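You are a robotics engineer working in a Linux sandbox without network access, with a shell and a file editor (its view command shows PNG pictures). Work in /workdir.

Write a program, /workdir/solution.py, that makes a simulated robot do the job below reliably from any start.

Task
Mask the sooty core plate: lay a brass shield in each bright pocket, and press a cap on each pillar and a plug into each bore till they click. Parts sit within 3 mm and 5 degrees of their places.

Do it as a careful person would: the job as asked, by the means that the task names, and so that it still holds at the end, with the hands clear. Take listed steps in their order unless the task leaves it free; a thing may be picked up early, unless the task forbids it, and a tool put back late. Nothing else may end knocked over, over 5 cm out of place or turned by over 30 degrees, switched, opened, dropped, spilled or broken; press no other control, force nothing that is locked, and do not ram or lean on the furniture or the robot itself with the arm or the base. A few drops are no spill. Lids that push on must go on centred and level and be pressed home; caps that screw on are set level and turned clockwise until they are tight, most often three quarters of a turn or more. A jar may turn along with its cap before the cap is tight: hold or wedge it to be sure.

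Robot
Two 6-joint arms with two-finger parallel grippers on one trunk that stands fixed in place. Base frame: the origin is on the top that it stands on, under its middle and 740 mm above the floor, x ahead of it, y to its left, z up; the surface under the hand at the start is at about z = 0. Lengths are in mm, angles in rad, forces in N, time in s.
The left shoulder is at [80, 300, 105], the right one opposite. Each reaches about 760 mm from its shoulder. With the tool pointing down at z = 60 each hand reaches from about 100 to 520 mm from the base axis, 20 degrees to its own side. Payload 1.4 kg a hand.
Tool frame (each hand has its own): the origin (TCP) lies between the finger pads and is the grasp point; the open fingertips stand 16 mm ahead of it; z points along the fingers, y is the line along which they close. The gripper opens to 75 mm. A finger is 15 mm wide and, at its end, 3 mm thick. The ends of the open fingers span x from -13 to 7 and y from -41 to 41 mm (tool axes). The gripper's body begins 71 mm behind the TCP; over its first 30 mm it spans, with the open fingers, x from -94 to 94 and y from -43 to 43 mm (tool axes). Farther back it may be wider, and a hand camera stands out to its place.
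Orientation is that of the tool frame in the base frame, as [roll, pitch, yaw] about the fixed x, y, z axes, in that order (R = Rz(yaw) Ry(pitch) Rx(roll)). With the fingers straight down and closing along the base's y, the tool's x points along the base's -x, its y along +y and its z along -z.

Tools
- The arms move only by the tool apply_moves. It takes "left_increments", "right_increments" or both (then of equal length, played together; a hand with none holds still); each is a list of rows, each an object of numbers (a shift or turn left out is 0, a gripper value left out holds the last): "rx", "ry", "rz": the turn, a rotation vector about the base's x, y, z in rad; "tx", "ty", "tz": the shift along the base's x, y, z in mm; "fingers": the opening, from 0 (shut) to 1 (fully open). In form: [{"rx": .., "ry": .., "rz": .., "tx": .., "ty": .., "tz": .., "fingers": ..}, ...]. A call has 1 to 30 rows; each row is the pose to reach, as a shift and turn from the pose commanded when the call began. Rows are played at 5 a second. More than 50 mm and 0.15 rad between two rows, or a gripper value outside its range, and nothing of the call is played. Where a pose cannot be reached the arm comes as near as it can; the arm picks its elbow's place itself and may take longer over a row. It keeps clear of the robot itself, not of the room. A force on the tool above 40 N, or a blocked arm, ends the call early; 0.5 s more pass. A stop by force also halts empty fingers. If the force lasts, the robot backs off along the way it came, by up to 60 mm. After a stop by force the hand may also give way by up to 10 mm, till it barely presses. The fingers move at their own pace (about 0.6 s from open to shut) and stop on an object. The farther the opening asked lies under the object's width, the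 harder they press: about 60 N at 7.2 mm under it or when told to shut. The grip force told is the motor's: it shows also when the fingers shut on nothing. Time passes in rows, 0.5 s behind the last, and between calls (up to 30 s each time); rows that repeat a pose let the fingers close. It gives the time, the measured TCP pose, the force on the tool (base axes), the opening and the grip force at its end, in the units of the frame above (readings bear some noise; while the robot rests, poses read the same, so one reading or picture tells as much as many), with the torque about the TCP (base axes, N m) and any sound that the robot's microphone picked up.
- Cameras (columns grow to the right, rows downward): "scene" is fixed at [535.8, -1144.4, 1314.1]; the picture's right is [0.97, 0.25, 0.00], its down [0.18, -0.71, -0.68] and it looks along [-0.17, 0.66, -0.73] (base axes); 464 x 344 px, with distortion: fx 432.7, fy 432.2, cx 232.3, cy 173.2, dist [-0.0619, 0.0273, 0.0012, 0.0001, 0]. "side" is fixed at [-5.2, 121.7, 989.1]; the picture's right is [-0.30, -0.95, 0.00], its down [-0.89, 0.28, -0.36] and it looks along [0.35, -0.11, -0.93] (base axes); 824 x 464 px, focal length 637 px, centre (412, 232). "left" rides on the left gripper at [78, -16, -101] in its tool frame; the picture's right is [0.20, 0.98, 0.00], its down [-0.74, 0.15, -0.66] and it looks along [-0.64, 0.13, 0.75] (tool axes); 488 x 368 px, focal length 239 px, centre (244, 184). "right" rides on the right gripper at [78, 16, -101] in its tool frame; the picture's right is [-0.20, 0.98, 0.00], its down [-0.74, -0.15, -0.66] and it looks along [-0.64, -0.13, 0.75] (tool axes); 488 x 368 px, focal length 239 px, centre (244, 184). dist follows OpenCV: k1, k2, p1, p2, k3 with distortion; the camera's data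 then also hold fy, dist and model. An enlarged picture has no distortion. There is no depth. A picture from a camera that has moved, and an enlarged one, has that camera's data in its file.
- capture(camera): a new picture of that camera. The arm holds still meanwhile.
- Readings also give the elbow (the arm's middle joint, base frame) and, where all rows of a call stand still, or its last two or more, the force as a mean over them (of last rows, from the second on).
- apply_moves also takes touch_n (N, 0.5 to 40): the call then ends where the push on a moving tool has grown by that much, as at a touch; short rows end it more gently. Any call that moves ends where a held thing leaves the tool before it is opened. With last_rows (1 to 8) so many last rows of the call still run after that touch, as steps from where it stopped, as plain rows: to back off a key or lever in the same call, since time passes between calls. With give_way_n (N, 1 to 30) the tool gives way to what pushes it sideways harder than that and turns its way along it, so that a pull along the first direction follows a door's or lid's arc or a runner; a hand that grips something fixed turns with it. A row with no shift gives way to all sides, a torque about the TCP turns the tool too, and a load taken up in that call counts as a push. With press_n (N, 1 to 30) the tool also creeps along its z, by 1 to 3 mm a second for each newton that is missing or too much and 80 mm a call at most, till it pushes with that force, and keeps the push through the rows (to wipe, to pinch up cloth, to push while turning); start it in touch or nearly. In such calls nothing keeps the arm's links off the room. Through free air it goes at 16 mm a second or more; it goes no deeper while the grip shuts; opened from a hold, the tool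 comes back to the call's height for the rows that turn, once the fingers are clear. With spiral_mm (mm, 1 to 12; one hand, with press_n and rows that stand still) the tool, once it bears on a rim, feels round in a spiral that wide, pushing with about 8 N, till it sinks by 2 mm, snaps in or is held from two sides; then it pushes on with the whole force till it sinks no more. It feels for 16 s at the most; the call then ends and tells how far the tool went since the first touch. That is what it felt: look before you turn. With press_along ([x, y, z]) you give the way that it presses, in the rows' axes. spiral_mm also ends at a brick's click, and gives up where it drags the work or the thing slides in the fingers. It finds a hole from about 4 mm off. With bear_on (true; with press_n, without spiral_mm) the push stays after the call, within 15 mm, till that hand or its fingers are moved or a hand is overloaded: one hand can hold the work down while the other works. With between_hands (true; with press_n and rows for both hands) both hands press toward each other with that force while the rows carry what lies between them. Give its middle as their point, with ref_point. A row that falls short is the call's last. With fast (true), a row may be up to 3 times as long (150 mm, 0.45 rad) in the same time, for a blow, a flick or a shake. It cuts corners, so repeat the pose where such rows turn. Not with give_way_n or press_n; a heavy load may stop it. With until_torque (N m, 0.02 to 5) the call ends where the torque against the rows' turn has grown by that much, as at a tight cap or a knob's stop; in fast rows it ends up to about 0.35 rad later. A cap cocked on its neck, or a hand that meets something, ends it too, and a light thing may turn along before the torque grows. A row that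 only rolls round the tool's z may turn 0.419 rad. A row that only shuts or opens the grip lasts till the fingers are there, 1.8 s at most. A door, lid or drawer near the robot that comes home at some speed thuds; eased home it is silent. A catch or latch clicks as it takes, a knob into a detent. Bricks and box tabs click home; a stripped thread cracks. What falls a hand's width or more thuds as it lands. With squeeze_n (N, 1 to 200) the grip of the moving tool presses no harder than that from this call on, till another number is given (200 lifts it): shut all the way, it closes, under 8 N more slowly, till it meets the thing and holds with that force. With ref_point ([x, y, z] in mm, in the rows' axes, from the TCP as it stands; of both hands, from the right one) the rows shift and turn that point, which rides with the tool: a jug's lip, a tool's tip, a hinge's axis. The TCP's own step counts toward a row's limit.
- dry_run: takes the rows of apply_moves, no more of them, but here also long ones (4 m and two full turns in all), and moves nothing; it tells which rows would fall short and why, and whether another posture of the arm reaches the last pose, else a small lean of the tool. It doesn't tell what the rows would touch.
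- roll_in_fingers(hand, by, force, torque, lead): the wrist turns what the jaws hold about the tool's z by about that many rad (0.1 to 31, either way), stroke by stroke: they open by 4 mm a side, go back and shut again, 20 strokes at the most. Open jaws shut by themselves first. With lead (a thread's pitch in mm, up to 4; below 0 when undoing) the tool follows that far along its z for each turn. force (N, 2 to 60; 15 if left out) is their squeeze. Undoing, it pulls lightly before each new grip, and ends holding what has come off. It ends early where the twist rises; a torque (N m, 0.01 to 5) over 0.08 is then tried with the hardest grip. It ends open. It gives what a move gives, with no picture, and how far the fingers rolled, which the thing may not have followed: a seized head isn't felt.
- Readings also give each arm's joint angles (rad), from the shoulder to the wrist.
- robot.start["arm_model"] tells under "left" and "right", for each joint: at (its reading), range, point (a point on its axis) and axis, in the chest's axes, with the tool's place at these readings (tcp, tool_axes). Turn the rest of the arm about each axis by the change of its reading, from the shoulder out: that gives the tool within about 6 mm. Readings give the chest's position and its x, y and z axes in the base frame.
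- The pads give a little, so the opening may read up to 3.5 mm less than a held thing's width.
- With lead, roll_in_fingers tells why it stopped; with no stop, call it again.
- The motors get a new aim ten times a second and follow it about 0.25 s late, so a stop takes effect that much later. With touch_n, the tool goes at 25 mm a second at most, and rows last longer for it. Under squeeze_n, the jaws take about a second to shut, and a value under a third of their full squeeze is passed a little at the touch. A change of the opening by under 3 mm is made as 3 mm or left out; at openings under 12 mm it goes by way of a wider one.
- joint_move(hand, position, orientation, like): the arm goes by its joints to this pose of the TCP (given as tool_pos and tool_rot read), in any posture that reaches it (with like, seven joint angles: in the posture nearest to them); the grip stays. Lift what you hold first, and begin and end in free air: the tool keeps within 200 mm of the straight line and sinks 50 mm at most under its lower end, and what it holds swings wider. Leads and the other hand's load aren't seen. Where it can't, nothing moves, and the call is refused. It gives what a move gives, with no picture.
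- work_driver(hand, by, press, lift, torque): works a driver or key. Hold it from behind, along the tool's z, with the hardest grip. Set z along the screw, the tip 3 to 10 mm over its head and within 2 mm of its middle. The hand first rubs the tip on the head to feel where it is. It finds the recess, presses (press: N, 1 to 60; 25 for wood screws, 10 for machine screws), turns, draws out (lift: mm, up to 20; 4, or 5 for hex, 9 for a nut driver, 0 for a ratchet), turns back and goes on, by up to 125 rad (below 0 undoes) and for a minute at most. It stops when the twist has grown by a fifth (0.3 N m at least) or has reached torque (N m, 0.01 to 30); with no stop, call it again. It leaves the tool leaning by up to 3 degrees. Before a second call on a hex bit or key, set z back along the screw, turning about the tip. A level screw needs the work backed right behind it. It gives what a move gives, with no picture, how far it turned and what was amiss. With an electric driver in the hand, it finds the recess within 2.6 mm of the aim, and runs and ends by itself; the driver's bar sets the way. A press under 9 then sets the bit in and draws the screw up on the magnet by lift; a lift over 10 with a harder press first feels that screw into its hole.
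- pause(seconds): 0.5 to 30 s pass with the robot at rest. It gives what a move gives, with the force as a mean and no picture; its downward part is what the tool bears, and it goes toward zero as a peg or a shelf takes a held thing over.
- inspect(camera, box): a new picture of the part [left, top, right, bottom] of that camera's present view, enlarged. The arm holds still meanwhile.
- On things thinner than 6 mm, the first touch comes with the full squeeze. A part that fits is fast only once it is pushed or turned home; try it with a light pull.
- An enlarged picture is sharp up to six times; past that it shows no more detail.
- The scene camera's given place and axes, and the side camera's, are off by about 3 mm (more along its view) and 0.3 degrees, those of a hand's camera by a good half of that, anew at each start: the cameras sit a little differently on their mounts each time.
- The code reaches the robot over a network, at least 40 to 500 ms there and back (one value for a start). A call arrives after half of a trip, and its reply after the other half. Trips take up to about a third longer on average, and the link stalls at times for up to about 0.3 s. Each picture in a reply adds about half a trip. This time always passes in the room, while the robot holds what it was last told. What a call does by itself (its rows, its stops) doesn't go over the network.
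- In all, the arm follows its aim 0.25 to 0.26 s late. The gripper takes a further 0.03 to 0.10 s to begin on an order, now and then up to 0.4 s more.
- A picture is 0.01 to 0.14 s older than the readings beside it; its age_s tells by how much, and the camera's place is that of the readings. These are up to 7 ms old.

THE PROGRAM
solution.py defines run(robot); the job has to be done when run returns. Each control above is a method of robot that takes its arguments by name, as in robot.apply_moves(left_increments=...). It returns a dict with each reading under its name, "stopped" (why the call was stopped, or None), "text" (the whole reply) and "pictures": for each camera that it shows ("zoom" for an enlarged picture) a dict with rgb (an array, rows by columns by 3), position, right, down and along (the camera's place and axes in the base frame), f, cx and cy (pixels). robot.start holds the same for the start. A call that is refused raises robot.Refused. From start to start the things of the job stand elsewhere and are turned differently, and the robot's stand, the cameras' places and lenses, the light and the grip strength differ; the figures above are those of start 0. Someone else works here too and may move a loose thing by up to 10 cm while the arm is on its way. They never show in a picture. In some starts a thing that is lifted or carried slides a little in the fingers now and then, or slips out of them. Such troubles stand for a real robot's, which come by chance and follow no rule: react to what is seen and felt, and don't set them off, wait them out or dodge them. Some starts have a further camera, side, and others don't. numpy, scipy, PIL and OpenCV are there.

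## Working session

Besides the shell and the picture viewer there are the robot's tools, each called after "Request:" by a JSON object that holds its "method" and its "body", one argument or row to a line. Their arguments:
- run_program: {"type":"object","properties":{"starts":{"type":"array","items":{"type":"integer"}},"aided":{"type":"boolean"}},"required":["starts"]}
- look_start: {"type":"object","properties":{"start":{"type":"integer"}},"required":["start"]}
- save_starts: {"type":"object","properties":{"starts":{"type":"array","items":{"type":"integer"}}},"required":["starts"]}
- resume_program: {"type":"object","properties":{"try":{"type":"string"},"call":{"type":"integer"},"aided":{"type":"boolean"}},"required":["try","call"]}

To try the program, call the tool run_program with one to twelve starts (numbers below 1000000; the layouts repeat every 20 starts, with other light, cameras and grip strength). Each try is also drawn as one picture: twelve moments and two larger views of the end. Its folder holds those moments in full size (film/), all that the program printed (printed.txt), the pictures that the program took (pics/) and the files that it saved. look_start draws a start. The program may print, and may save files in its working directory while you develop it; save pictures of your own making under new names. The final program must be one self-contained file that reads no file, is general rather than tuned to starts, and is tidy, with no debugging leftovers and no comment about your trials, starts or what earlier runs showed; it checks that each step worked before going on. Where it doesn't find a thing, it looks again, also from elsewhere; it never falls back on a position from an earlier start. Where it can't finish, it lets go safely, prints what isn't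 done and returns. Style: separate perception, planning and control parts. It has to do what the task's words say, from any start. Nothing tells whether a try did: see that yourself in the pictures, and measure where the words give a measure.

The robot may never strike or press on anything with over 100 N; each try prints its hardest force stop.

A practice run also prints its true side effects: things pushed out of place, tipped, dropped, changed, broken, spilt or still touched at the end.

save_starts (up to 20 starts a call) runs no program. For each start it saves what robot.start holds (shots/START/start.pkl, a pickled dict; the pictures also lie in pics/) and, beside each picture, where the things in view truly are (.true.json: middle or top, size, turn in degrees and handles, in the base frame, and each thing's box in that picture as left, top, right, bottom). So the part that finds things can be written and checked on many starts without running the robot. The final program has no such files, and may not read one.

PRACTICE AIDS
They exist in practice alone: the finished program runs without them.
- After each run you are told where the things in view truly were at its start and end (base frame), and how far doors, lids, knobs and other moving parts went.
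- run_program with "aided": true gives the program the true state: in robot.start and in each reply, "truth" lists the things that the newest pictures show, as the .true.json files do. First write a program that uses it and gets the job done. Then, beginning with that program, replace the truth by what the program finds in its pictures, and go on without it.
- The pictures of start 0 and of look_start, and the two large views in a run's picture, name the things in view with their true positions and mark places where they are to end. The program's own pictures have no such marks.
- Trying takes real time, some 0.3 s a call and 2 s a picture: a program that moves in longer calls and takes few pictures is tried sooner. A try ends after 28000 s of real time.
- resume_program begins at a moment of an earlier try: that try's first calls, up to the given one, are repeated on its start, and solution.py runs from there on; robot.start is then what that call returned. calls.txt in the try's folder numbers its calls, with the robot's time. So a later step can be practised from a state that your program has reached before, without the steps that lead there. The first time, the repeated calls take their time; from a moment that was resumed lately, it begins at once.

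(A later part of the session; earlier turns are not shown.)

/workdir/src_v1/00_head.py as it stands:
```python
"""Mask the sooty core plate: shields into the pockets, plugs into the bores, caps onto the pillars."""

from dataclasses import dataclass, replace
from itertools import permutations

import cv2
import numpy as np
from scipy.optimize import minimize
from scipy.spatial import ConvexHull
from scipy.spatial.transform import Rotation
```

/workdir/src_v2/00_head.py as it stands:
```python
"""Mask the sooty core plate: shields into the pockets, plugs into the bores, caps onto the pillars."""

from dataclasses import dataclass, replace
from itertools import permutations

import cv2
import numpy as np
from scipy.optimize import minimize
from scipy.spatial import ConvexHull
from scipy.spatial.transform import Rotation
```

```bash
cd /workdir && cp -r src src_v5 && python final.py && wc solution.py && grep -n "trace\|pickle\|open(\|truth" solution.py; sed -n 1,420p solution.py
```

```text
2598 lines; longest 120
undefined set()
unused globals set()
  2597  14400 123993 solution.py
697:    def in_the_open(self, pixel):
2056:                if kinds and view.in_the_open(pixel):
"""Mask the sooty core plate: shields into the pockets, plugs into the bores, caps onto the pillars."""

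from collections import Counter
from dataclasses import dataclass, replace
from itertools import permutations

import cv2
import numpy as np
from scipy.optimize import minimize
from scipy.spatial import ConvexHull
from scipy.spatial.transform import Rotation


# ----------------------------------------------------------------------------
# Geometry helpers and the arm's kinematics (mm, rad; poses are 4 x 4 matrices)
# ----------------------------------------------------------------------------

UP = np.array([0.0, 0.0, 1.0])
SIDE = {"left": 1.0, "right": -1.0}
JOINT_LOW = np.array([-2.583, -1.536, 0.035, -1.536, 0.035, -2.059])
JOINT_HIGH = np.array([3.019, 2.059, 3.054, 1.536, 3.107, 2.059])
UPPER_ARM, FOREARM, WRIST = 264.0, np.array([245.0, 0.0, 60.0]), 74.0
FLANGE_TO_TCP = np.array([166.3, 0.0, -44.0])
FLANGE_AXES = np.array([[0.0, 0.0, 1.0], [0.0, 1.0, 0.0], [-1.0, 0.0, 0.0]])
TOOL_DOWN = np.diag([-1.0, 1.0, -1.0])


def unit(v):
    return v / np.maximum(np.linalg.norm(v, axis=-1, keepdims=True), 1e-9)


def rot(axis, angle):
    """Rotations about coordinate axis 0, 1 or 2 by any array of angles."""
    angle = np.asarray(angle, float)
    i, j = (axis + 1) % 3, (axis + 2) % 3
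    matrix = np.zeros(angle.shape + (3, 3))
    matrix[..., axis, axis] = 1.0
    matrix[..., i, i] = matrix[..., j, j] = np.cos(angle)
    matrix[..., j, i] = np.sin(angle)
    matrix[..., i, j] = -np.sin(angle)
    return matrix


def turn(vector):
    return cv2.Rodrigues(np.asarray(vector, float))[0]


def turn_vector(matrix):
    return Rotation.from_matrix(matrix).as_rotvec()


def pose(axes, origin):
    axes, origin = np.asarray(axes, float), np.asarray(origin, float)
    matrix = np.zeros(np.broadcast_shapes(axes.shape[:-2], origin.shape[:-1]) + (4, 4))
    matrix[..., :3, :3], matrix[..., :3, 3], matrix[..., 3, 3] = axes, origin, 1.0
    return matrix


def inverse(matrix):
    axes = np.swapaxes(matrix[..., :3, :3], -1, -2)
    return pose(axes, -apply_axes(axes, matrix[..., :3, 3]))


def apply_axes(axes, vector):
    return (axes @ np.asarray(vector, float)[..., None])[..., 0]


def carry(matrix, points):
    """Points (n x 3) moved by one pose or by a stack of poses."""
    return points @ np.swapaxes(matrix[..., :3, :3], -1, -2) + matrix[..., None, :3, 3]


def shifted(matrix, shift):
    return pose(matrix[..., :3, :3], matrix[..., :3, 3] + shift)


def nudged(matrix, step):
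    """The pose shifted by step[:3] and turned about its origin by step[3:]."""
    return pose(turn(step[3:]) @ matrix[:3, :3], matrix[:3, 3] + step[:3])


def difference(goal, start):
    """The step for which nudged(start, step) is the goal."""
    return np.concatenate([goal[:3, 3] - start[:3, 3], turn_vector(goal[:3, :3] @ start[:3, :3].T)])


def angle_between(a, b):
    return np.arccos(np.clip(np.sum(unit(a) * unit(b), -1), -1.0, 1.0))


def turned_onto(axes, goal):
    """The axes after the least turn that takes their z to the goal."""
    return turn(unit(np.cross(axes[:, 2], goal)) * angle_between(axes[:, 2], goal)) @ axes


def wrapped(angle, period=2 * np.pi):
    return (angle + period / 2) % period - period / 2


def tool_axes(heading, lean):
    """Fingers down, camera behind; a positive lean points them toward the heading."""
    return rot(2, heading) @ rot(1, -np.asarray(lean, float)) @ TOOL_DOWN


def shoulder(hand):
    return np.array([60.0, 300.0 * SIDE[hand], 105.0])


def chain(hand, q):
    """Tool pose, points on the joint axes and these axes, for joint angles (... x 6)."""
    side, q = SIDE[hand], np.asarray(q, float)
    steps = (
        (2, -side, 0.0, (20.0, 0.0, 0.0)),
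        (1, 1.0, 0.0, (0.0, 0.0, UPPER_ARM)),
        (1, 1.0, np.pi / 2, FOREARM),
        (1, 1.0, 0.0, (WRIST, 0.0, 0.0)),
        (2, side, np.pi / 2, (0.0, 0.0, 0.0)),
        (0, -side, 0.0, FLANGE_TO_TCP),
    )
    axes, point = np.eye(3), shoulder(hand) + np.zeros(q.shape[:-1] + (3,))
    points, directions = [], []
    for i, (axis, sense, zero, link) in enumerate(steps):
        axes = axes @ rot(axis, sense * (q[..., i] - zero))
        points.append(point)
        directions.append(sense * axes[..., axis])
        point = point + apply_axes(axes, link)
    return pose(axes @ FLANGE_AXES, point), np.stack(points, -2), np.stack(directions, -2)


def forward(hand, q):
    return chain(hand, q)[0]


def joints_for(hand, tool):
    """Joint angles (elbow up) for tool poses; not a number where the arm is too short."""
    side, axes = SIDE[hand], tool[..., :3, :3]
    wrist = tool[..., :3, 3] - apply_axes(axes @ FLANGE_AXES.T, FLANGE_TO_TCP) - shoulder(hand)
    bearing = np.arctan2(wrist[..., 1], wrist[..., 0])
    local = rot(2, -bearing) @ axes @ FLANGE_AXES.T
    swing = np.arcsin(np.clip(local[..., 1, 0], -1.0, 1.0))
    pitch = np.arctan2(-local[..., 2, 0], local[..., 0, 0])
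    rest = rot(2, -swing) @ rot(1, -pitch) @ local
    roll = np.arctan2(rest[..., 2, 1], rest[..., 1, 1])
    out = np.hypot(wrist[..., 0], wrist[..., 1]) - 20.0 - WRIST * np.cos(pitch)
    high = wrist[..., 2] + WRIST * np.sin(pitch)
    span = np.hypot(out, high)
    cosine = (span**2 + UPPER_ARM**2 - FOREARM @ FOREARM) / (2 * span * UPPER_ARM)
    upper = np.arctan2(out, high) - np.arccos(np.where(abs(cosine) < 0.995, cosine, np.nan))
    fore = np.arctan2(UPPER_ARM * np.cos(upper) - high, out - UPPER_ARM * np.sin(upper))
    fore = fore + np.arctan2(FOREARM[2], FOREARM[0])
    return np.stack([-side * bearing, upper, fore - upper + np.pi / 2, pitch - fore,
                     side * swing + np.pi / 2, -side * roll], -1)


def joint_margin(q):
    return np.nan_to_num(np.minimum(q - JOINT_LOW, JOINT_HIGH - q).min(-1), nan=-1.0)


# ----------------------------------------------------------------------------
# Shapes of the hand, the fixture and the parts.  The work frame lies on the
# table under the plate's middle, x across the plate, y along it, z up.
# ----------------------------------------------------------------------------


class Convex:
    """A convex solid, kept as its corners and its face planes."""

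    def __init__(self, corners, planes=None):
        self.corners = np.asarray(corners, float)
        if planes is None:
            planes = np.unique(ConvexHull(self.corners).equations.round(5), axis=0)
        self.planes = planes

    def moved(self, matrix):
        normals = self.planes[:, :3] @ matrix[:3, :3].T
        planes = np.column_stack([normals, self.planes[:, 3] - normals @ matrix[:3, 3]])
        return Convex(carry(matrix, self.corners), planes)

    def hides(self, eye, points, margin=0.0):
        """Which points the solid, grown by the margin, hides from the eye."""
        start = self.planes[:, :3] @ eye + self.planes[:, 3] - margin
        rate = (points - eye) @ self.planes[:, :3].T
        share = -start / np.where(abs(rate) < 1e-9, 1e-9, rate)
        enter = np.where(rate <= -1e-9, share, 0.0).max(1)
        leave = np.where(rate > -1e-9, share, 1.0).min(1)
        return np.maximum(enter, 0.0) < np.minimum(leave, 1.0)


def circle(radius, height, centre=(0.0, 0.0), count=36):
    angles = np.arange(count) * 2 * np.pi / count
    return np.column_stack([centre[0] + radius * np.cos(angles), centre[1] + radius * np.sin(angles),
                            np.full(count, float(height))])


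def rectangle(half, height, centre=(0.0, 0.0)):
    signs = np.array([[1, 1], [-1, 1], [-1, -1], [1, -1]], float)
    return np.column_stack([signs * half + centre, np.full(4, float(height))])


def turned(profile, centre=(0.0, 0.0), count=36):
    return Convex(np.vstack([circle(r, z, centre, count) for r, z in profile]))


def block(half, low, high, centre=(0.0, 0.0)):
    return Convex(np.vstack([rectangle(half, low, centre), rectangle(half, high, centre)]))


BOARD_HALF, BOARD_TOP = np.array([130.0, 330.0]), 12.0
PLATE_HALF, PLATE_TOP = np.array([70.0, 105.0]), 36.0
PILLAR_TOP, PILLAR_CHAMFER = 66.3, 1.9
POCKET_FLOOR = 30.0
# How much higher a shield's one side is than its other when it has caught on a pocket's rim.
PERCH = 7.8
RING_TOP = 22.0
RINGS = ((-60.0, 270.0, 10.4, 14.4), (80.0, -275.0, 10.4, 14.4),
         (5.0, -190.0, 6.9, 10.9), (-70.0, -275.0, 6.9, 10.9))
PILLARS = ((48.0, 80.0, 8.0), (-48.0, 80.0, 8.0), (-48.0, -80.0, 8.0), (48.0, -80.0, 11.0))
BORES = ((50.0, 0.0, 6.0), (-50.0, 0.0, 6.0), (0.0, 80.0, 9.5), (0.0, -80.0, 9.5))
ROUND_POCKET = (0.0, -28.0, 20.5)
OBLONG_POCKET = (0.0, 28.0, np.array([25.5, 16.5]))

BOARD = Convex(np.vstack([rectangle(BOARD_HALF - inset, z) for inset, z in
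                          ((2.5, 1.0), (0.7, 1.8), (0, 3.5), (0, 10.0), (0.7, 11.7), (2.5, 12.5))]))
PLATE = block(PLATE_HALF, BOARD_TOP + 0.9, PLATE_TOP)
PILLAR_SOLIDS = [turned([(r, PLATE_TOP), (r, PILLAR_TOP)], (x, y), 12) for x, y, r in PILLARS]
RING_SOLIDS = [turned([(r, BOARD_TOP), (r, RING_TOP)], (x, y), 12) for x, y, _, r in RINGS]

# Cuts through one finger: z, least x, greatest x and thickness, in the tool frame.
FINGER_CUTS = ((16, -4, 6, 3), (0, -19, 7, 6), (-20, -38, 8, 11), (-35, -55, 9, 17),
               (-50, -93, 9, 25), (-66, -94, 9, 27))
FINGERS = [Convex([(x, sense * y, z) for z, back, front, thick in FINGER_CUTS
                   for x in (back, front) for y in (0, thick)]) for sense in (1, -1)]
PALM = block((52.0, 45.0), -86.0, -64.0, (-43.0, 0.0))


def hand_solids(tool, gap):
    slides = [tool @ pose(np.eye(3), (0.0, sense * gap / 2, 0.0)) for sense in (1, -1)]
    return [finger.moved(slide) for finger, slide in zip(FINGERS, slides)] + [PALM.moved(tool)]


@dataclass(eq=False)
class Kind:
    """One sort of part.  Its frame has the origin in the middle of its foot and z toward its top.

    `entry` and `release` are the foot's heights over a seat at which it enters and is let go;
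    `leeway` is the tilt from which it falls upright when it is let go on level ground;
    `face` is the outline of a shield's upper face; `holders` are the rings in which plugs are kept.
    """

    name: str
    colour: str
    solids: list
    grip_height: float
    grip_radius: float
    seats: tuple
    entry: float
    release: float
    leeway: float
    mouth: float = 0.0
    oblong: bool = False
    face: np.ndarray = None
    holders: tuple = ()

    def __post_init__(self):
        self.corners = np.vstack([solid.corners for solid in self.solids])
        self.height = self.corners[:, 2].max()
        self.middle, self.grip = UP * self.height / 2, UP * self.grip_height
        self.radius = np.linalg.norm(self.corners - self.middle, axis=1).max()
        self.clicks = self.colour != "brass"


def spots_at(features, height):
    return tuple(np.array([x, y, height]) for x, y, *_ in features)


def shield(name, pocket):
    oblong = np.ndim(pocket[2]) > 0
    outline, size = rectangle if oblong else circle, pocket[2] - 0.5
    leaf = Convex(np.vstack([outline(size, 0.0), outline(size, 6.0)]))
    knob = turned([(7.0, 6.0), (7.0, 23.9), (5.9, 25.0)])
    return Kind(name, "brass", [leaf, knob], 18.0, 7.0, spots_at([pocket], POCKET_FLOOR),
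                entry=PLATE_TOP - POCKET_FLOOR, release=0.0, leeway=0.0,
                oblong=oblong, face=outline(size - 0.2 * oblong, 5.7))


def cap(name, colour, radius, pillars):
    body = turned([(radius, 0.0), (radius, 32.0), (radius - 1.25, 33.25)])
    foot = PLATE_TOP + 1.1
    return Kind(name, colour, [body], 23.0, radius, spots_at(pillars, foot),
                entry=PILLAR_TOP - foot, release=15.0, leeway=0.36, mouth=pillars[0][2] + 0.5)


def plug(name, colour, stem, head, bores, rings):
    solids = [turned([(stem - 1.5, 0.0), (stem, 1.5), (stem, 14.0)]),
              turned([(head, 14.0), (head + 0.5, 15.8), (head + 0.5, 26.5), (head, 28.0), (head - 1.0, 29.0)])]
    return Kind(name, colour, solids, 23.0, head, spots_at(bores, PLATE_TOP - 14.0),
                entry=14.0, release=6.0, leeway=(stem - 4.5) / 22.0, holders=spots_at(rings, BOARD_TOP))


KINDS = (
    shield("round shield", ROUND_POCKET),
    shield("oblong shield", OBLONG_POCKET),
    cap("wide cap", "orange", 15.0, PILLARS[3:]),
    cap("cap", "red", 12.0, PILLARS[:3]),
    plug("large plug", "blue", 9.0, 13.5, BORES[2:], RINGS[:2]),
    plug("small plug", "green", 5.45, 10.0, BORES[:2], RINGS[2:]),
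)


@dataclass(eq=False)
class Part:
    """A part at a place.  `share` is how much of its outline was seen; `end_lead` is how sure its way round is."""

    kind: Kind
    place: np.ndarray
    share: float = 0.0
    end_known: bool = True
    end_lead: float = 0.1
    home: bool = False

    @property
    def middle(self):
        return carry(self.place, self.kind.middle[None])[0]

    @property
    def grip(self):
        return carry(self.place, self.kind.grip[None])[0]

    @property
    def top(self):
        return carry(self.place, UP[None] * self.kind.height)[0]

    @property
    def tilt(self):
        return angle_between(self.place[:3, 2], UP)

    @property
    def solids(self):
        return [solid.moved(self.place) for solid in self.kind.solids]


def ground_height(point):
    """The height of the table, board or plate under a point."""
    for half, top in ((PLATE_HALF, PLATE_TOP), (BOARD_HALF, BOARD_TOP)):
        if np.all(abs(point[:2]) < half):
            return top
    return 0.0


def resting(kind, axes, spot):
    """The place of a part with these axes whose middle is over the spot and which touches the ground."""
    origin = np.append(spot[:2] - (axes @ kind.middle)[:2], ground_height(spot) - (kind.corners @ axes[2]).min())
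    return pose(axes, origin)


def seat_near(part):
    """The seat on or over which a part stands, or None."""
    for seat in part.kind.seats:
        offset = part.place[:3, 3] - seat
        aside = 6.0 if part.kind.clicks else 14.0
        if np.linalg.norm(offset[:2]) < aside and -6.0 < offset[2] < part.kind.entry + 4.0 and part.tilt < 0.4:
            return seat
    return None


def on_level_ground(part):
    return part.tilt < 0.02 and seat_near(part) is None


def is_overturned(part):
    """Whether this is a shield that lies on its knob."""
    return not part.kind.clicks and part.tilt > 1.2


def is_down(part, margin):
    seat = seat_near(part)
    return seat is not None and part.place[2, 3] - seat[2] < margin and part.tilt < (0.2 if part.kind.clicks else 0.05)


# ----------------------------------------------------------------------------
# Perception: fitting the edges of a known shape to pictures
# ----------------------------------------------------------------------------


class Picture:
    """One picture with its lens; the camera's pose is kept apart, as it has to be found."""

    def __init__(self, data, cast=(0.0, 0.0)):
        self.cast = cast
        self.rgb = np.ascontiguousarray(data["rgb"][..., :3], np.float32)
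        self.f = float(data["f"])
        self.centre = np.array([data["cx"], data["cy"]], float) - 0.5
        self.size = np.array(self.rgb.shape[1::-1], float)
        left, _, right = np.linalg.svd(np.stack([data["right"], data["down"], data["along"]], 1))
        self.told_pose = pose(left @ right, data["position"])

    def project(self, camera, points):
        local = (points - camera[:3, 3]) @ camera[:3, :3]
        return self.f * local[..., :2] / np.maximum(local[..., 2:], 1e-3) + self.centre

    def rays(self, camera, pixels):
        flat = (np.asarray(pixels, float) - self.centre) / self.f
        return np.concatenate([flat, np.ones(flat.shape[:-1] + (1,))], -1) @ camera[:3, :3].T

    def contains(self, pixels, border=0.0):
        return np.all((pixels >= border) & (pixels <= self.size - 1 - border), -1)

    def colours_at(self, pixels):
        pixels = np.clip(pixels, -9.0, 9999.0).astype(np.float32)
        return cv2.remap(self.rgb, pixels[..., 0], pixels[..., 1], cv2.INTER_LINEAR,
                         borderMode=cv2.BORDER_REPLICATE)


@dataclass
class Edges:
    """Points on edges.  The colour mix `rise` grows from an edge's left to its right side."""

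    points: np.ndarray
    tangents: np.ndarray
    rise: np.ndarray
```

```bash
cd /workdir && sed -i '1s/.*/"""Mask the sooty core plate: shields into the pockets, caps onto the pillars, plugs into the bores."""/' src/00_head.py && python final.py && sed -n 420,1010p solution.py
```

```text
2598 lines; longest 120
undefined set()
unused globals set()
    rise: np.ndarray
    group: np.ndarray

    def __getitem__(self, keep):
        return Edges(self.points[keep], self.tangents[keep], self.rise[keep], self.group[keep])

    def __len__(self):
        return len(self.points)

    @staticmethod
    def joined(pieces):
        names = ("points", "tangents", "rise", "group")
        return Edges(*(np.concatenate([getattr(piece, name) for piece in pieces]) for name in names))

    def unhidden(self, eye, solids, margin):
        keep = np.ones(len(self), bool)
        for solid in solids:
            keep &= ~solid.hides(eye, self.points, margin)
        return self[keep]


def loop_edges(corners, spacing, rise, group=0):
    """Points along a closed line that runs counter-clockwise as the camera sees it."""
    sides = np.roll(corners, -1, 0) - corners
    ends = np.cumsum(np.linalg.norm(sides, axis=1))
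    count = max(int(ends[-1] / spacing), 8)
    way = (np.arange(count) + 0.5) * ends[-1] / count
    index = np.searchsorted(ends, way)
    tangents = unit(sides)[index]
    points = corners[index] + sides[index] - tangents * (ends[index] - way)[:, None]
    return Edges(points, tangents, np.tile(np.asarray(rise, float), (count, 1)), np.full(count, group))


def outline_edges(solid, eye, spacing, rise, group=0):
    """The outline of a convex solid as seen from the eye."""
    towards = solid.corners - eye
    ahead = unit(unit(towards).mean(0))
    if (towards @ ahead).min() < 1.0:
        ahead = -UP
    across = unit(np.cross(ahead, (0.37, 0.61, 0.23)))
    flat = towards @ np.column_stack([across, np.cross(across, ahead)]) / (towards @ ahead)[:, None]
    order = cv2.convexHull((1000 * flat).astype(np.float32), returnPoints=False)[:, 0]
    return loop_edges(solid.corners[order], spacing, rise, group)


def edge_normals(picture, camera, edges):
    pixels = picture.project(camera, edges.points)
    along = unit(picture.project(camera, edges.points + 0.1 * edges.tangents) - pixels)
    return pixels, np.column_stack([-along[:, 1], along[:, 0]])


def edge_strengths(picture, pixels, normals, rise, reach):
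    """The signed contrast across each edge, for every shift from -reach to reach pixels."""
    offsets = np.arange(-reach - 1, reach + 2)
    line = pixels[:, None] + offsets[None, :, None] * normals[:, None]
    aside = np.column_stack([normals[:, 1], -normals[:, 0]])[:, None]
    colours = sum(picture.colours_at(line + k * aside) for k in (-1, 0, 1)) / 3
    value = np.einsum("nkc,nc->nk", colours, rise)
    slope = (value[:, 2:] - value[:, :-2]) * picture.contains(line[:, 1:-1], 1.0)
    light = colours.mean(2)
    return slope, slope / ((light[:, 2:] + light[:, :-2]) / 2 + 25.0)


def match_edges(picture, camera, edges, reach):
    """For each edge point in view: how far off its edge lies (pixels) and how clear it is."""
    pixels, normals = edge_normals(picture, camera, edges)
    seen = picture.contains(pixels, 3.0)
    edges, pixels, normals = edges[seen], pixels[seen], normals[seen]
    if not len(edges):
        return edges, normals, np.zeros(0), np.zeros(0)
    slope, contrast = edge_strengths(picture, pixels, normals, edges.rise, reach + 1)
    before, middle, after = slope[:, :-2], slope[:, 1:-1], slope[:, 2:]
    clear = np.where((middle >= before) & (middle > after), np.clip(contrast[:, 1:-1], 0, 0.6), 0.0)
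    offsets = np.arange(-reach, reach + 1)
    best = np.argmax(np.sqrt(clear) * np.exp(-0.5 * (offsets / reach) ** 2), 1)
    rows = np.arange(len(best))
    bend = np.minimum(before + after - 2 * middle, -1e-6)[rows, best]
    fine = np.clip(0.5 * (before - after)[rows, best] / bend, -0.5, 0.5)
    return edges, normals, offsets[best] + fine, np.clip((clear[rows, best] - 0.04) / 0.12, 0.0, 1.0)


def point_rates(picture, camera, points, normals):
    """How far (pixels) an edge moves along its normal for each mm that its point moves."""
    local = (points - camera[:3, 3]) @ camera[:3, :3]
    inward = -np.sum(normals * local[:, :2], 1) / local[:, 2]
    return np.column_stack([normals, inward]) @ camera[:3, :3].T * (picture.f / local[:, 2:])


def robust_step(rates, misses, clear, groups, tolerance, prior, pull):
    """A least-squares step that ignores stray edges; one group counts as a few points at most."""
    weights, step = clear, np.zeros(rates.shape[1])
    crowd = 1.0 + np.bincount(groups, clear)[groups] / 12.0
    for _ in range(4):
        weights = clear / (1.0 + ((misses - rates @ step) / tolerance) ** 2) ** 2
        weighted = rates.T * (weights / crowd / tolerance**2)
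        information = weighted @ rates
        step = np.linalg.solve(information + prior, weighted @ misses + prior @ pull)
    return step, information, weights


# ----------------------------------------------------------------------------
# Perception: where a hand's camera is, from the board and the plate
# ----------------------------------------------------------------------------

BRIGHTER = np.full(3, 1 / 3)
WARMER = np.array([0.7, 0.0, -0.7])


def rim_edges(corners, eye, spacing, group, depth, focal):
    """The rim of a hollow, with the width (pixels) of the wall seen under each point."""
    edges = loop_edges(corners, spacing, BRIGHTER, group)
    sight = edges.points - eye
    outward = np.cross(edges.tangents, UP)
    return edges, focal * depth * np.sum(outward * sight, 1) / np.sum(sight**2, 1)


def fixture_edges(eye, focal, filled, with_board=True):
    """The edges of the plate (and board) that show from the eye; filled places are left out."""
    pieces = [outline_edges(PLATE, eye, 4.0, BRIGHTER, 0)]
    top, wall = rim_edges(rectangle(PLATE_HALF, PLATE_TOP), eye, 4.0, 4, PLATE_TOP - BOARD_TOP, focal)
    top.rise[:] = -0.6 * BRIGHTER - WARMER
    pieces.append(top[wall < -4.0])
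    for edges in pieces:
        edges.group += np.round(np.arctan2(edges.tangents[:, 1], edges.tangents[:, 0]) * 2 / np.pi).astype(int) % 4
    for i, (x, y, radius) in enumerate(BORES):
        if (x, y) not in filled:
            pieces.append(loop_edges(circle(radius, PLATE_TOP, (x, y)), 2.0, BRIGHTER, 8 + i))
    for i, (x, y, size) in enumerate((ROUND_POCKET, OBLONG_POCKET)):
        if (x, y) not in filled:
            corners = (rectangle if i else circle)(size, PLATE_TOP, (x, y))
            rim, wall = rim_edges(corners, eye, 3.0, 12 + i, PLATE_TOP - POCKET_FLOOR, focal)
            sunk = (PLATE_TOP - POCKET_FLOOR) * UP + 0.55 * np.cross(rim.tangents, UP)
            floor = Edges(rim.points - (wall > 0)[:, None] * sunk, rim.tangents, -rim.rise, rim.group)
            pieces += [rim[wall > 4.0], floor[(wall < 0.0) | (wall > 3.0)]]
    edges = Edges.joined(pieces)
    if with_board:
        pieces = [outline_edges(BOARD, eye, 7.0, WARMER, 14)]
        heading = np.arctan2(pieces[0].tangents[:, 1], pieces[0].tangents[:, 0])
        pieces[0].group += np.round(heading * 2 / np.pi).astype(int) % 4
        for i, (x, y, inner, outer) in enumerate(RINGS):
            rim, wall = rim_edges(circle(inner, RING_TOP, (x, y)), eye, 2.5, 18 + i, 10.0, focal)
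            brim, side = rim_edges(circle(outer, RING_TOP, (x, y)), eye, 2.5, 18 + i, 10.0, focal)
            brim.rise *= -1
            pieces += [rim[wall > 2.0], brim[side < -2.0]]
        edges = Edges.joined([edges, Edges.joined(pieces).unhidden(eye, [PLATE], 3.0)])
    tops = [loop_edges(circle(r - PILLAR_CHAMFER, PILLAR_TOP, (x, y)), 2.0, -BRIGHTER, 22 + i)
            for i, (x, y, r) in enumerate(PILLARS) if (x, y) not in filled]
    edges = Edges.joined([edges.unhidden(eye, PILLAR_SOLIDS, 2.0)] + tops)
    return edges[abs(edges.tangents[:, 2]) < 0.5]


def best_camera_turn(picture, camera, edges, reach):
    """The small turn of the camera under which the most edges fall on edges of the picture."""
    pixels, normals = edge_normals(picture, camera, edges)
    seen = picture.contains(pixels, 3.0)
    if seen.sum() < 15:
        return camera
    edges, pixels, normals = edges[seen], pixels[seen], normals[seen]
    span = 2 * reach + 4
    contrast = edge_strengths(picture, pixels, normals, edges.rise, span)[1]
    contrast = cv2.dilate(np.clip(contrast, 0.0, 0.3).astype(np.float32), np.ones((1, 3)))
    contrast = cv2.blur(contrast, (3, 1)) / np.sqrt(1.0 + np.bincount(edges.group)[edges.group] / 12.0)[:, None]
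    rates = np.cross(point_rates(picture, camera, edges.points, normals), edges.points - camera[:3, 3])
    grid = np.arange(-reach, reach + 1, 2.0 + reach // 20) / picture.f
    turns = np.stack(np.meshgrid(grid, grid, grid[len(grid) // 2 % 2::2]), -1).reshape(-1, 3) @ camera[:3, :3].T
    index = np.clip(np.rint(turns @ rates.T).astype(np.int32) + span, 0, 2 * span)
    scores = contrast[np.arange(len(edges)), index].sum(1)
    scores *= 1.0 - 0.05 * np.sum(turns**2, 1) * (picture.f / reach) ** 2
    return nudged(camera, np.concatenate([np.zeros(3), turns[np.argmax(scores)]]))


@dataclass
class CameraFit:
    camera: np.ndarray
    information: np.ndarray
    matched: float
    share: float


def fit_camera(pictures, guess, doubt, solids, filled=(), with_board=True, reach=12):
    """Refine the camera's pose; `doubt` is the covariance of the guess, `solids` hide edges."""
    prior = np.linalg.inv(doubt)

    def visible(camera, picture, margin):
        edges = fixture_edges(camera[:3, 3], picture.f, filled, with_board)
        ahead = (edges.points - camera[:3, 3]) @ camera[:3, 2] > 30.0
        edges = edges[ahead & picture.contains(picture.project(camera, edges.points), -margin)]
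        return edges.unhidden(camera[:3, 3], solids(camera), 2.5)

    camera = best_camera_turn(pictures[0], guess, visible(guess, pictures[0], 0), reach)
    information, weights, views = np.zeros((6, 6)), np.zeros(1), []
    for stage, (span, tolerance) in enumerate(((8, 3.0), (6, 2.0), (4, 1.2), (3, 0.8), (3, 0.6), (3, 0.6))):
        if stage % 2 == 0:
            views = [(picture, visible(camera, picture, 8)) for picture in pictures[:1 if stage < 2 else None]]
        rows = []
        for picture, edges in views:
            scale = np.sqrt(picture.f / pictures[0].f)
            edges, normals, misses, clear = match_edges(picture, camera, edges, int(span * scale))
            rates = point_rates(picture, camera, edges.points, normals)
            rates = np.column_stack([-rates, np.cross(rates, edges.points - camera[:3, 3])])
            rows.append((rates / scale, misses / scale, clear, edges.group))
        rates, misses, clear, groups = (np.concatenate(column) for column in zip(*rows))
        if len(misses) < 10:
            return CameraFit(guess, np.zeros((6, 6)), 0.0, 0.0)
        step, information, weights = robust_step(rates, misses, clear, groups, tolerance, prior,
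                                                 difference(guess, camera))
        camera = nudged(camera, step)
    return CameraFit(camera, information, weights.sum(), weights.mean())


# ----------------------------------------------------------------------------
# Perception: finding the parts by colour and fitting their shapes
# ----------------------------------------------------------------------------

# Hues are the logarithms of red and blue over green, counted from the board's hue.
TABLE_HUE = np.array([0.31, -0.46])
# Mixes of red, green and blue that are higher on a part than on anything around it.
TINTS = {"red": (1.0, -1.5, 0.0), "orange": (0.9, -0.7, -1.0), "brass": (-0.25, 1.1, -1.5),
         "blue": (-0.4, -0.9, 0.9), "green": (-0.9, 1.0, -0.6)}


def hues(picture):
    rgb = cv2.GaussianBlur(picture.rgb, (0, 0), 0.7) + 4.0
    return np.log(rgb[..., ::2] / rgb[..., 1:2]), rgb


def board_hue(picture):
    """The board's hue under this camera's colour cast: the bluest common hue that has the table's beside it."""
    hue, rgb = hues(picture)
    hue = hue[(rgb[..., 1] > 70.0) & (rgb.max(2) < 252.0)]

    def support(centre, width):
        return np.exp(-0.5 * np.sum((hue[::7] - centre) ** 2, 1) / width**2).sum()

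    choices = [np.array([red, blue]) for red in np.arange(-0.32, 0.1, 0.02) for blue in np.arange(-0.1, 0.3, 0.02)]
    best = max(choices, key=lambda choice: support(choice, 0.02) * (support(choice + TABLE_HUE, 0.05) + 20.0))
    near = hue[np.linalg.norm(hue - best, axis=1) < 0.06]
    return np.median(near, 0) if len(near) else best


def colour_masks(picture):
    """Where each colour of interest shows."""
    hue, rgb = hues(picture)
    hue = hue - picture.cast
    red, blue = hue[..., 0], hue[..., 1]
    rules = {"red": (red > 0.5) & (blue > -0.62 * red),
             "orange": (red > np.maximum(0.47, 0.32 - 0.23 * blue)) & (blue < -0.62 * red),
             "brass": (red > -0.05) & (red < 0.32 - 0.23 * blue) & (blue < -0.42 - 0.9 * np.minimum(red, 0.4)),
             "board": (np.hypot(red, blue) < 0.1) & (rgb[..., 1] > 45.0),
             "glare": rgb[..., :2].min(2) > 240.0,
             "blue": (blue > 0.22) & (red < 0.15),
             "green": (red < -0.15) & (blue < -0.1) & (red + blue < -0.45)}
    masks = {colour: rule & (rgb.max(2) > 20.0) for colour, rule in rules.items()}
    return dict(masks, dark=rgb.max(2) < 32.0)


class View:
    """A picture whose camera has been placed, with the solids that may hide parts from it."""

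    def __init__(self, picture, camera, screens):
        self.picture, self.camera, self.screens = picture, camera, screens
        self.eye = camera[:3, 3]
        self.masks = colour_masks(picture)
        self.covered = self.shadow(screens, 0.01 * picture.f)
        self.near_covered = self.shadow(screens, 0.07 * picture.f)

    def project(self, points):
        return self.picture.project(self.camera, points)

    def scale_at(self, point):
        """Pixels to the millimetre."""
        return self.picture.f / max((point - self.eye) @ self.camera[:3, 2], 1.0)

    def point_at(self, pixel, height):
        ray = self.picture.rays(self.camera, pixel)
        return self.eye + ray * (height - self.eye[2]) / min(ray[2], -1e-3)

    def in_the_open(self, pixel):
        """Whether a part at this pixel would show nearly whole."""
        size = int(15.0 * self.scale_at(self.point_at(pixel, BOARD_TOP + 13.0)))
        column, row = np.rint(pixel).astype(int)
        return (self.picture.contains(pixel, size)
                and self.covered[row - size:row + size + 1, column - size:column + size + 1].mean() < 0.15)

    def shadow(self, solids, margin=0.0):
        """The pixels that these solids take up."""
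        image = np.zeros(self.picture.rgb.shape[:2], np.uint8)
        for solid in solids:
            ahead = (solid.corners - self.eye) @ self.camera[:3, 2] > 5.0
            if ahead.sum() > 2:
                outline = cv2.convexHull(np.clip(self.project(solid.corners[ahead]) * 8, -4e4, 4e4).astype(np.int32))
                cv2.fillConvexPoly(image, outline, 1, shift=3)
                if margin >= 0.5:
                    cv2.polylines(image, [outline], True, 1, int(2 * margin), shift=3)
< truncated lines 298-314 >
...int)
        beyond = eye + 2.0 * (edges.points - eye)
        for other in solids:
            if other is not solid:
                keep = ~other.hides(eye, beyond, 0.4)
                edges, beyond = edges[keep], beyond[keep]
        pieces.append(edges)
    return Edges.joined(pieces)


def part_edges(part, view, far_side=False):
    """The outline of a part, less what is hidden."""
    edges = part_outline(part, view.eye, far_side)
    edges = edges.unhidden(view.eye, view.screens, 1.0).unhidden(view.eye, [PLATE], -1.5)
    across = edges.tangents @ view.camera[:3, :2]
    edges.group = np.round(np.arctan2(across[:, 1], across[:, 0]) * 4 / np.pi).astype(int) % 8
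    return edges


def with_local_contrast(edges, view, width):
    """The edges, each looking for the change of colour that is seen across it."""
    pixels, normals = edge_normals(view.picture, view.camera, edges)
    sides = pixels[:, None] + normals[:, None] * (width * np.array([[-1.0], [-1.5], [1.0], [1.5]]))
    colours = view.picture.colours_at(sides)
    change = colours[:, 2:].sum(1) - colours[:, :2].sum(1)
    fitting = np.sum(change * edges.rise, 1, keepdims=True) > 0
    rise = np.where(fitting, 0.6 * unit(change) + 0.3 * edges.rise, edges.rise)
    return Edges(edges.points, edges.tangents, rise, edges.group)


def fit_part(guess, view, doubt, reach=3.0, far_side=False):
    """Refine a part's place.  `doubt` is the covariance of its middle and axes; `reach` is in mm."""
    kind, prior = guess.kind, np.linalg.inv(doubt)
    to_foot = pose(np.eye(3), -kind.middle)
    start = centred = guess.place @ inverse(to_foot)
    finest = 0.15 if kind.face is None else 0.3
    for span, tolerance in ((reach, reach / 2), (reach, reach / 3), (0.6 * reach, reach / 5),
                            (1.2, 0.35), (0.8, 0.05 + finest), (0.6, finest), (0.6, finest)):
        scale = view.scale_at(centred[:3, 3])
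        edges = part_edges(Part(kind, centred @ to_foot), view, far_side)
        if span < 1.0 and len(edges):
            edges = with_local_contrast(edges, view, 1.0 + 0.4 * scale)
        edges, normals, misses, clear = match_edges(view.picture, view.camera, edges, int(span * scale) + 2)
        if len(misses) < 12:
            return replace(guess, share=0.0)
        rates = point_rates(view.picture, view.camera, edges.points, normals)
        rates = np.column_stack([rates, np.cross(edges.points - centred[:3, 3], rates)])
        step, _, weights = robust_step(rates, misses, clear, edges.group, np.hypot(tolerance * scale, 0.5),
                                       prior, difference(start, centred))
        centred = nudged(centred, step)
    return replace(guess, place=centred @ to_foot, share=weights.mean())


def doubt_of(shift, swing, axes=np.eye(3)):
    """A covariance from the spreads along and about these axes."""
    frame = np.kron(np.eye(2), axes)
    return frame * np.concatenate([np.broadcast_to(shift, 3), np.broadcast_to(swing, 3)]) ** 2 @ frame.T


def likely_axes(kind):
    """Ways in which a part may have come to rest."""
    headings = np.arange(16) * np.pi / 8
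    spins = (0.0, np.pi / 2) if kind.oblong else (0.0,)
    level = [rot(2, heading) @ rot(1, tilt) for tilt in (0.0, np.pi)
             for heading in (np.arange(12) * np.pi / 12 if kind.oblong else (0.0,))]
    tilts = (1.05, np.pi / 2, 2.1) if kind.clicks else (0.4, np.pi / 2, 2.2)
    return level + [rot(2, heading) @ rot(1, tilt) @ rot(2, spin)
                    for tilt in tilts for heading in headings for spin in spins]


def rough_places(kind, view, mask, pixel, count):
    """The places near a pixel at which the part's shadow fits the mask best."""
    spot = view.point_at(pixel, BOARD_TOP + 13.0)
    spot = view.point_at(pixel, ground_height(spot) + 13.0)
    shrink = 20.0 / (kind.radius * view.scale_at(spot))
    warp = np.column_stack([shrink * np.eye(2), 56.0 - shrink * np.asarray(pixel)])
    evidence = np.where(mask, 1.0, np.where(view.covered, 0.0, -1.0)).astype(np.float32)
    evidence = cv2.warpAffine(cv2.GaussianBlur(evidence, (0, 0), 0.4 / shrink), warp, (112, 112))
    ranked = []
    for axes in likely_axes(kind):
        part = Part(kind, resting(kind, axes, spot))
        centre = view.project(part.middle)
        stencil = np.zeros((65, 65), np.uint8)
        for solid in kind.solids:
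            corners = (view.project(carry(part.place, solid.corners)) - centre) * shrink + 32.0
            cv2.fillConvexPoly(stencil, cv2.convexHull((corners * 8).astype(np.int32)), 1, shift=3)
        fringe = cv2.dilate(stencil, np.ones((7, 7))) - stencil
        scores = cv2.matchTemplate(evidence, (stencil - 0.6 * fringe).astype(np.float32), cv2.TM_CCORR)
        _, score, _, corner = cv2.minMaxLoc(scores)
        middle = view.point_at(pixel + (np.array(corner) - 24.0) / shrink, part.middle[2])
        ranked.append((score, Part(kind, shifted(part.place, middle - part.middle))))
    return [part for _, part in sorted(ranked, key=lambda entry: -entry[0])[:count]]


def flipped(part):
    """The part turned end for end about the middle of its thickest piece."""
    heights = part.kind.solids[-1].corners[:, 2]
    return replace(part, place=part.place @ pose(rot(0, np.pi), (heights.min() + heights.max()) * UP))


def end_in_view(part, view, spots):
    """Whether the top of a cap or of a plug's head faces the camera, and the pixels of spots (x, y) on the near end.

    Spots that do not show well are not numbers.
    """
    heights = part.kind.solids[-1].corners[:, 2]
    ends = carry(part.place, np.outer((heights.min(), heights.max()), UP))
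    facing = unit(view.eye - ends.mean(0)) @ part.place[:3, 2]
    points = ends[int(facing > 0)] + spots[:, :2] @ part.place[:3, :2].T
    pixels = view.project(points)
    seen = view.picture.contains(pixels) & (abs(facing) > 0.3)
    for screen in view.screens:
        seen &= ~screen.hides(view.eye, points, 1.0)
    return facing > 0, np.where(seen[:, None], pixels, np.nan)


def with_mouth_checked(part, view):
    """A cap turned end for end if the end that faces the camera says so: its mouth is dark.

    One that is down over a pillar can only be mouth first.  It takes a clear view to overrule what is known.
    """
    for upright in (part, flipped(part)):
        if seat_near(upright) is not None and upright.place[2, 3] < PILLAR_TOP - 6.0:
            return replace(upright, end_known=True)
    kind, lights = part.kind, []
    least_spots, least_share, dark, plain = (32, 0.5, 0.66, 0.9) if part.end_known else (20, 0.0, 0.75, 0.85)
    for radius in (0.65 * kind.mouth, 0.6 * kind.mouth + 0.4 * kind.grip_radius):
        top_shows, pixels = end_in_view(part, view, circle(radius, 0.0))
        pixels = pixels[~np.isnan(pixels[:, 0])]
        if len(pixels) < least_spots or part.share < least_share:
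            return part
        lights.append(np.median(view.picture.colours_at(pixels[None])[..., 0]) + 1.0)
    ratio = lights[0] / lights[1]
    if dark < ratio < plain:
        return part
    return replace(flipped(part) if (ratio < 0.8) == top_shows else part, end_known=True)


def right_end_shows(plug, view):
    """From -1 to 1: how well the end that faces the camera suits a plug.  Its top is plain, its stem is not."""
    spots = np.vstack([circle(radius, 0.0, count=int(80 * radius)) for radius in np.arange(0.1, 0.75, 0.06)])[:, :2]
    top_shows, pixels = end_in_view(plug, view, plug.kind.grip_radius * spots)
    seen = ~np.isnan(pixels[:, 0])
    if seen.mean() < 0.6:
        return 0.0
    light = cv2.GaussianBlur(view.picture.rgb.max(2), (0, 0), 0.3 * view.scale_at(plug.middle))
    pixels, (x, y) = pixels[None, seen].astype(np.float32), spots[seen].T
    light = np.log(cv2.remap(light, pixels[..., 0], pixels[..., 1], cv2.INTER_LINEAR)[0] + 6.0)
    shading = np.column_stack([np.ones_like(x), x, y, x * x, x * y, y * y])
    pattern = light - shading @ np.linalg.lstsq(shading, light, rcond=None)[0]
    patterned = np.clip(np.log(np.ptp(np.percentile(pattern, (8, 92))) / 0.22) / 0.6, -1.0, 1.0)
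    return -patterned if top_shows else patterned


def with_ends_checked(part, view, mask):
    """The part, turned end for end if that suits the picture better."""
    if part.kind.mouth:
        return with_mouth_checked(part, view)
    if not part.kind.clicks:
        return part
    other = fit_part(flipped(part), view, doubt_of(4.0, 0.15), 2.5)
    merits = [fit.share + overlap(fit, view, mask) + 0.14 * right_end_shows(fit, view) for fit in (part, other)]
    lead = merits[0] - merits[1]
    if -lead > part.end_lead:
        return replace(other, end_lead=min(-lead, 0.35))
    return replace(part, end_lead=np.clip(lead, part.end_lead, 0.35))


def overlap(part, view, mask):
    """How well the part's shadow and the patch of colour under it agree, from 0 to 1; dark pixels tell little."""
    solids = part.solids
    if ground_height(part.middle) == PLATE_TOP:
        solids = [Convex(np.maximum(solid.corners, (-np.inf, -np.inf, PLATE_TOP)), solid.planes) for solid in solids]
    shadow, around = view.shadow(solids), view.shadow(solids, 4.0 * view.scale_at(part.middle))
    bare = shadow & ~mask & ~view.covered
    return (mask & shadow).sum() / max((mask & around).sum() + bare.sum() - 0.8 * (bare & view.masks["dark"]).sum(), 1)


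def convincing(part, view, mask):
    """Whether edges and colour together show that the part is there."""
    agreement = overlap(part, view, mask)
    return part.share > 0.3 and agreement > 0.6 and part.share + agreement > 1.12


def fit_on_seat(kind, seat, view, mask):
    """The part as it would stand on a seat, at the height that suits the picture best."""
    guesses = [Part(kind, pose(np.eye(3), seat + height * UP)) for height in np.arange(0.0, kind.entry + 2.0, 2.0)]
    guess = max(guesses, key=lambda part: overlap(part, view, mask))
    aside, swing = (0.4, 0.04) if kind.clicks else (1.0, 0.08)
    return fit_part(guess, view, doubt_of((aside, aside, 4.0), swing), 2.5)


def fit_level(guess, view):
    """Refine the place of a part whose height and tilt are known."""
    return fit_part(guess, view, doubt_of((2.0, 2.0, 0.05), (0.001, 0.001, 0.1)), 2.5, guess.kind.oblong)


def fit_held(guess, view, mask, tool):
    """The part as it sits in the fingers; it may have slid down in them or, less likely, have swung."""
    kind, axes = guess.kind, tool[:3, :3]
    spin = np.pad(0.04**2 * np.outer(*2 * [guess.place[:3, 2]]), (3, 0))
    if kind.clicks:
        doubt = doubt_of((1.5, 1.0, 1.5), (0.01, 0.05, 0.01), axes)
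    else:
        doubt = doubt_of((0.04, 0.04, 2.0), 0.001) + doubt_of((0.0, 0.5, 0.0), 0.0, axes)
    fits = [fit_part(replace(guess, place=shifted(guess.place, -slide * UP)), view, doubt + spin, 2.0, kind.oblong)
            for slide in (0.0, 2.0, 4.5)]
    merits = [fit.share + overlap(fit, view, mask) - 0.03 * i for i, fit in enumerate(fits)]
    if max(merits) < 1.35:
        fits.append(fit_part(guess, view, doubt_of((6.0, 1.0, 6.0), (0.01, 0.3, 0.01), axes) + spin, 7.0))
        merits.append(fits[-1].share + overlap(fits[-1], view, mask) - 0.2)
    return fits[np.argmax(merits)]


def recognise(kinds, view, mask, pixel):
    """The part that best explains the patch of colour round a pixel."""
    fits = []
    for kind in kinds:
        for guess in rough_places(kind, view, mask, pixel, 8):
            part = fit_part(guess, view, doubt_of(12.0, 0.35))
            sunk = abs(carry(part.place, kind.corners)[:, 2].min() - ground_height(part.middle))
            fits.append((part.share + 2.0 * overlap(part, view, mask) - 0.02 * max(sunk - 14.0, 0.0)
                         + 0.1 * (part.tilt < 0.2), part))
        for seat in kind.seats + kind.holders:
            if np.linalg.norm(view.project(seat + kind.grip) - pixel) < 35.0 * view.scale_at(seat):
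                part = fit_on_seat(kind, seat, view, mask)
                fits.append((part.share + 2.0 * overlap(part, view, mask) + 0.15, part))
    part = max(fits, key=lambda entry: entry[0])[1]
    checked = with_ends_checked(replace(part, end_known=not part.kind.mouth), view, mask)
    return fit_part(checked, view, doubt_of(12.0, 0.35), 1.2) if part.kind.mouth else checked


# ----------------------------------------------------------------------------
# Perception: what is known of the board and the parts on it
# ----------------------------------------------------------------------------


def rough_board(view):
    """The pose of the board in the frame in which the view is placed, up to a half turn."""
    cell, corner = 6.0, np.array([-300.0, -800.0])
    spots = np.stack(np.meshgrid(np.arange(230), np.arange(267), indexing="ij"), -1) * cell + corner
    spots = np.dstack([spots, np.full(spots.shape[:2], BOARD_TOP)])
    pixels = view.project(spots)
    seen = view.picture.contains(pixels) & ((spots - view.eye) @ view.camera[:3, 2] > 30.0)
    columns, rows = np.rint(pixels * seen[..., None]).astype(int).transpose(2, 0, 1)
    evidence = (np.where(view.masks["board"], 1.0, -1.0) * ~view.covered)[rows, columns] * seen
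    grid = np.stack(np.meshgrid(*2 * [np.arange(-64, 65) * cell], indexing="ij"), -1)
    best = (-np.inf, None)
    for yaw in np.radians(np.arange(-90, 90, 3)):
        local = abs(grid @ rot(2, yaw)[:2, :2])
        stencil = np.select([np.all(local < half, -1) for half in (PLATE_HALF, BOARD_HALF, BOARD_HALF + 40.0)],
                            [-1.5, 1.0, -0.7])
        scores = cv2.matchTemplate(evidence.astype(np.float32), stencil.astype(np.float32), cv2.TM_CCORR)
        _, score, _, (column, row) = cv2.minMaxLoc(scores)
        if score > best[0]:
            best = (score, pose(rot(2, yaw), np.append(corner + cell * np.array([row + 64, column + 64]), 0.0)))
    return best[1]


def rough_camera(view):
    """The camera's pose in the work frame, up to a half turn, from the board's colour alone."""
    start = inverse(rough_board(view)) @ view.camera
    spots = np.stack(np.meshgrid(*(np.arange(1, size, 3) for size in view.picture.size.astype(int))), -1).reshape(-1, 2)
    spots = spots[~view.covered[spots[:, 1], spots[:, 0]]]
    evidence = np.where(view.masks["board"][spots[:, 1], spots[:, 0]], 1.0, -1.0)

    def placed(step):
        swung = pose(turn(0.06 * step[3:]), np.zeros(3)) @ start
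        height = start[2, 3] + 8.0 * step[2]
        return pose(swung[:3, :3], swung[:3, 3] * height / swung[2, 3] + np.append(20.0 * step[:2], 0.0))

    def within(camera, rays, half, height):
        hits = camera[:2, 3] + rays[:, :2] * ((height - camera[2, 3]) / np.minimum(rays[:, 2:], -1e-3))
        return np.clip(0.5 + (half - abs(hits)).min(1) / 10.0, 0.0, 1.0)

    def misfit(step):
        camera = placed(step)
        rays = view.picture.rays(camera, spots)
        plate = np.maximum(*(within(camera, rays, PLATE_HALF, height) for height in (BOARD_TOP, PLATE_TOP)))
        return 15.0 * step @ step - evidence @ (within(camera, rays, BOARD_HALF, BOARD_TOP) * (1.0 - plate))
```

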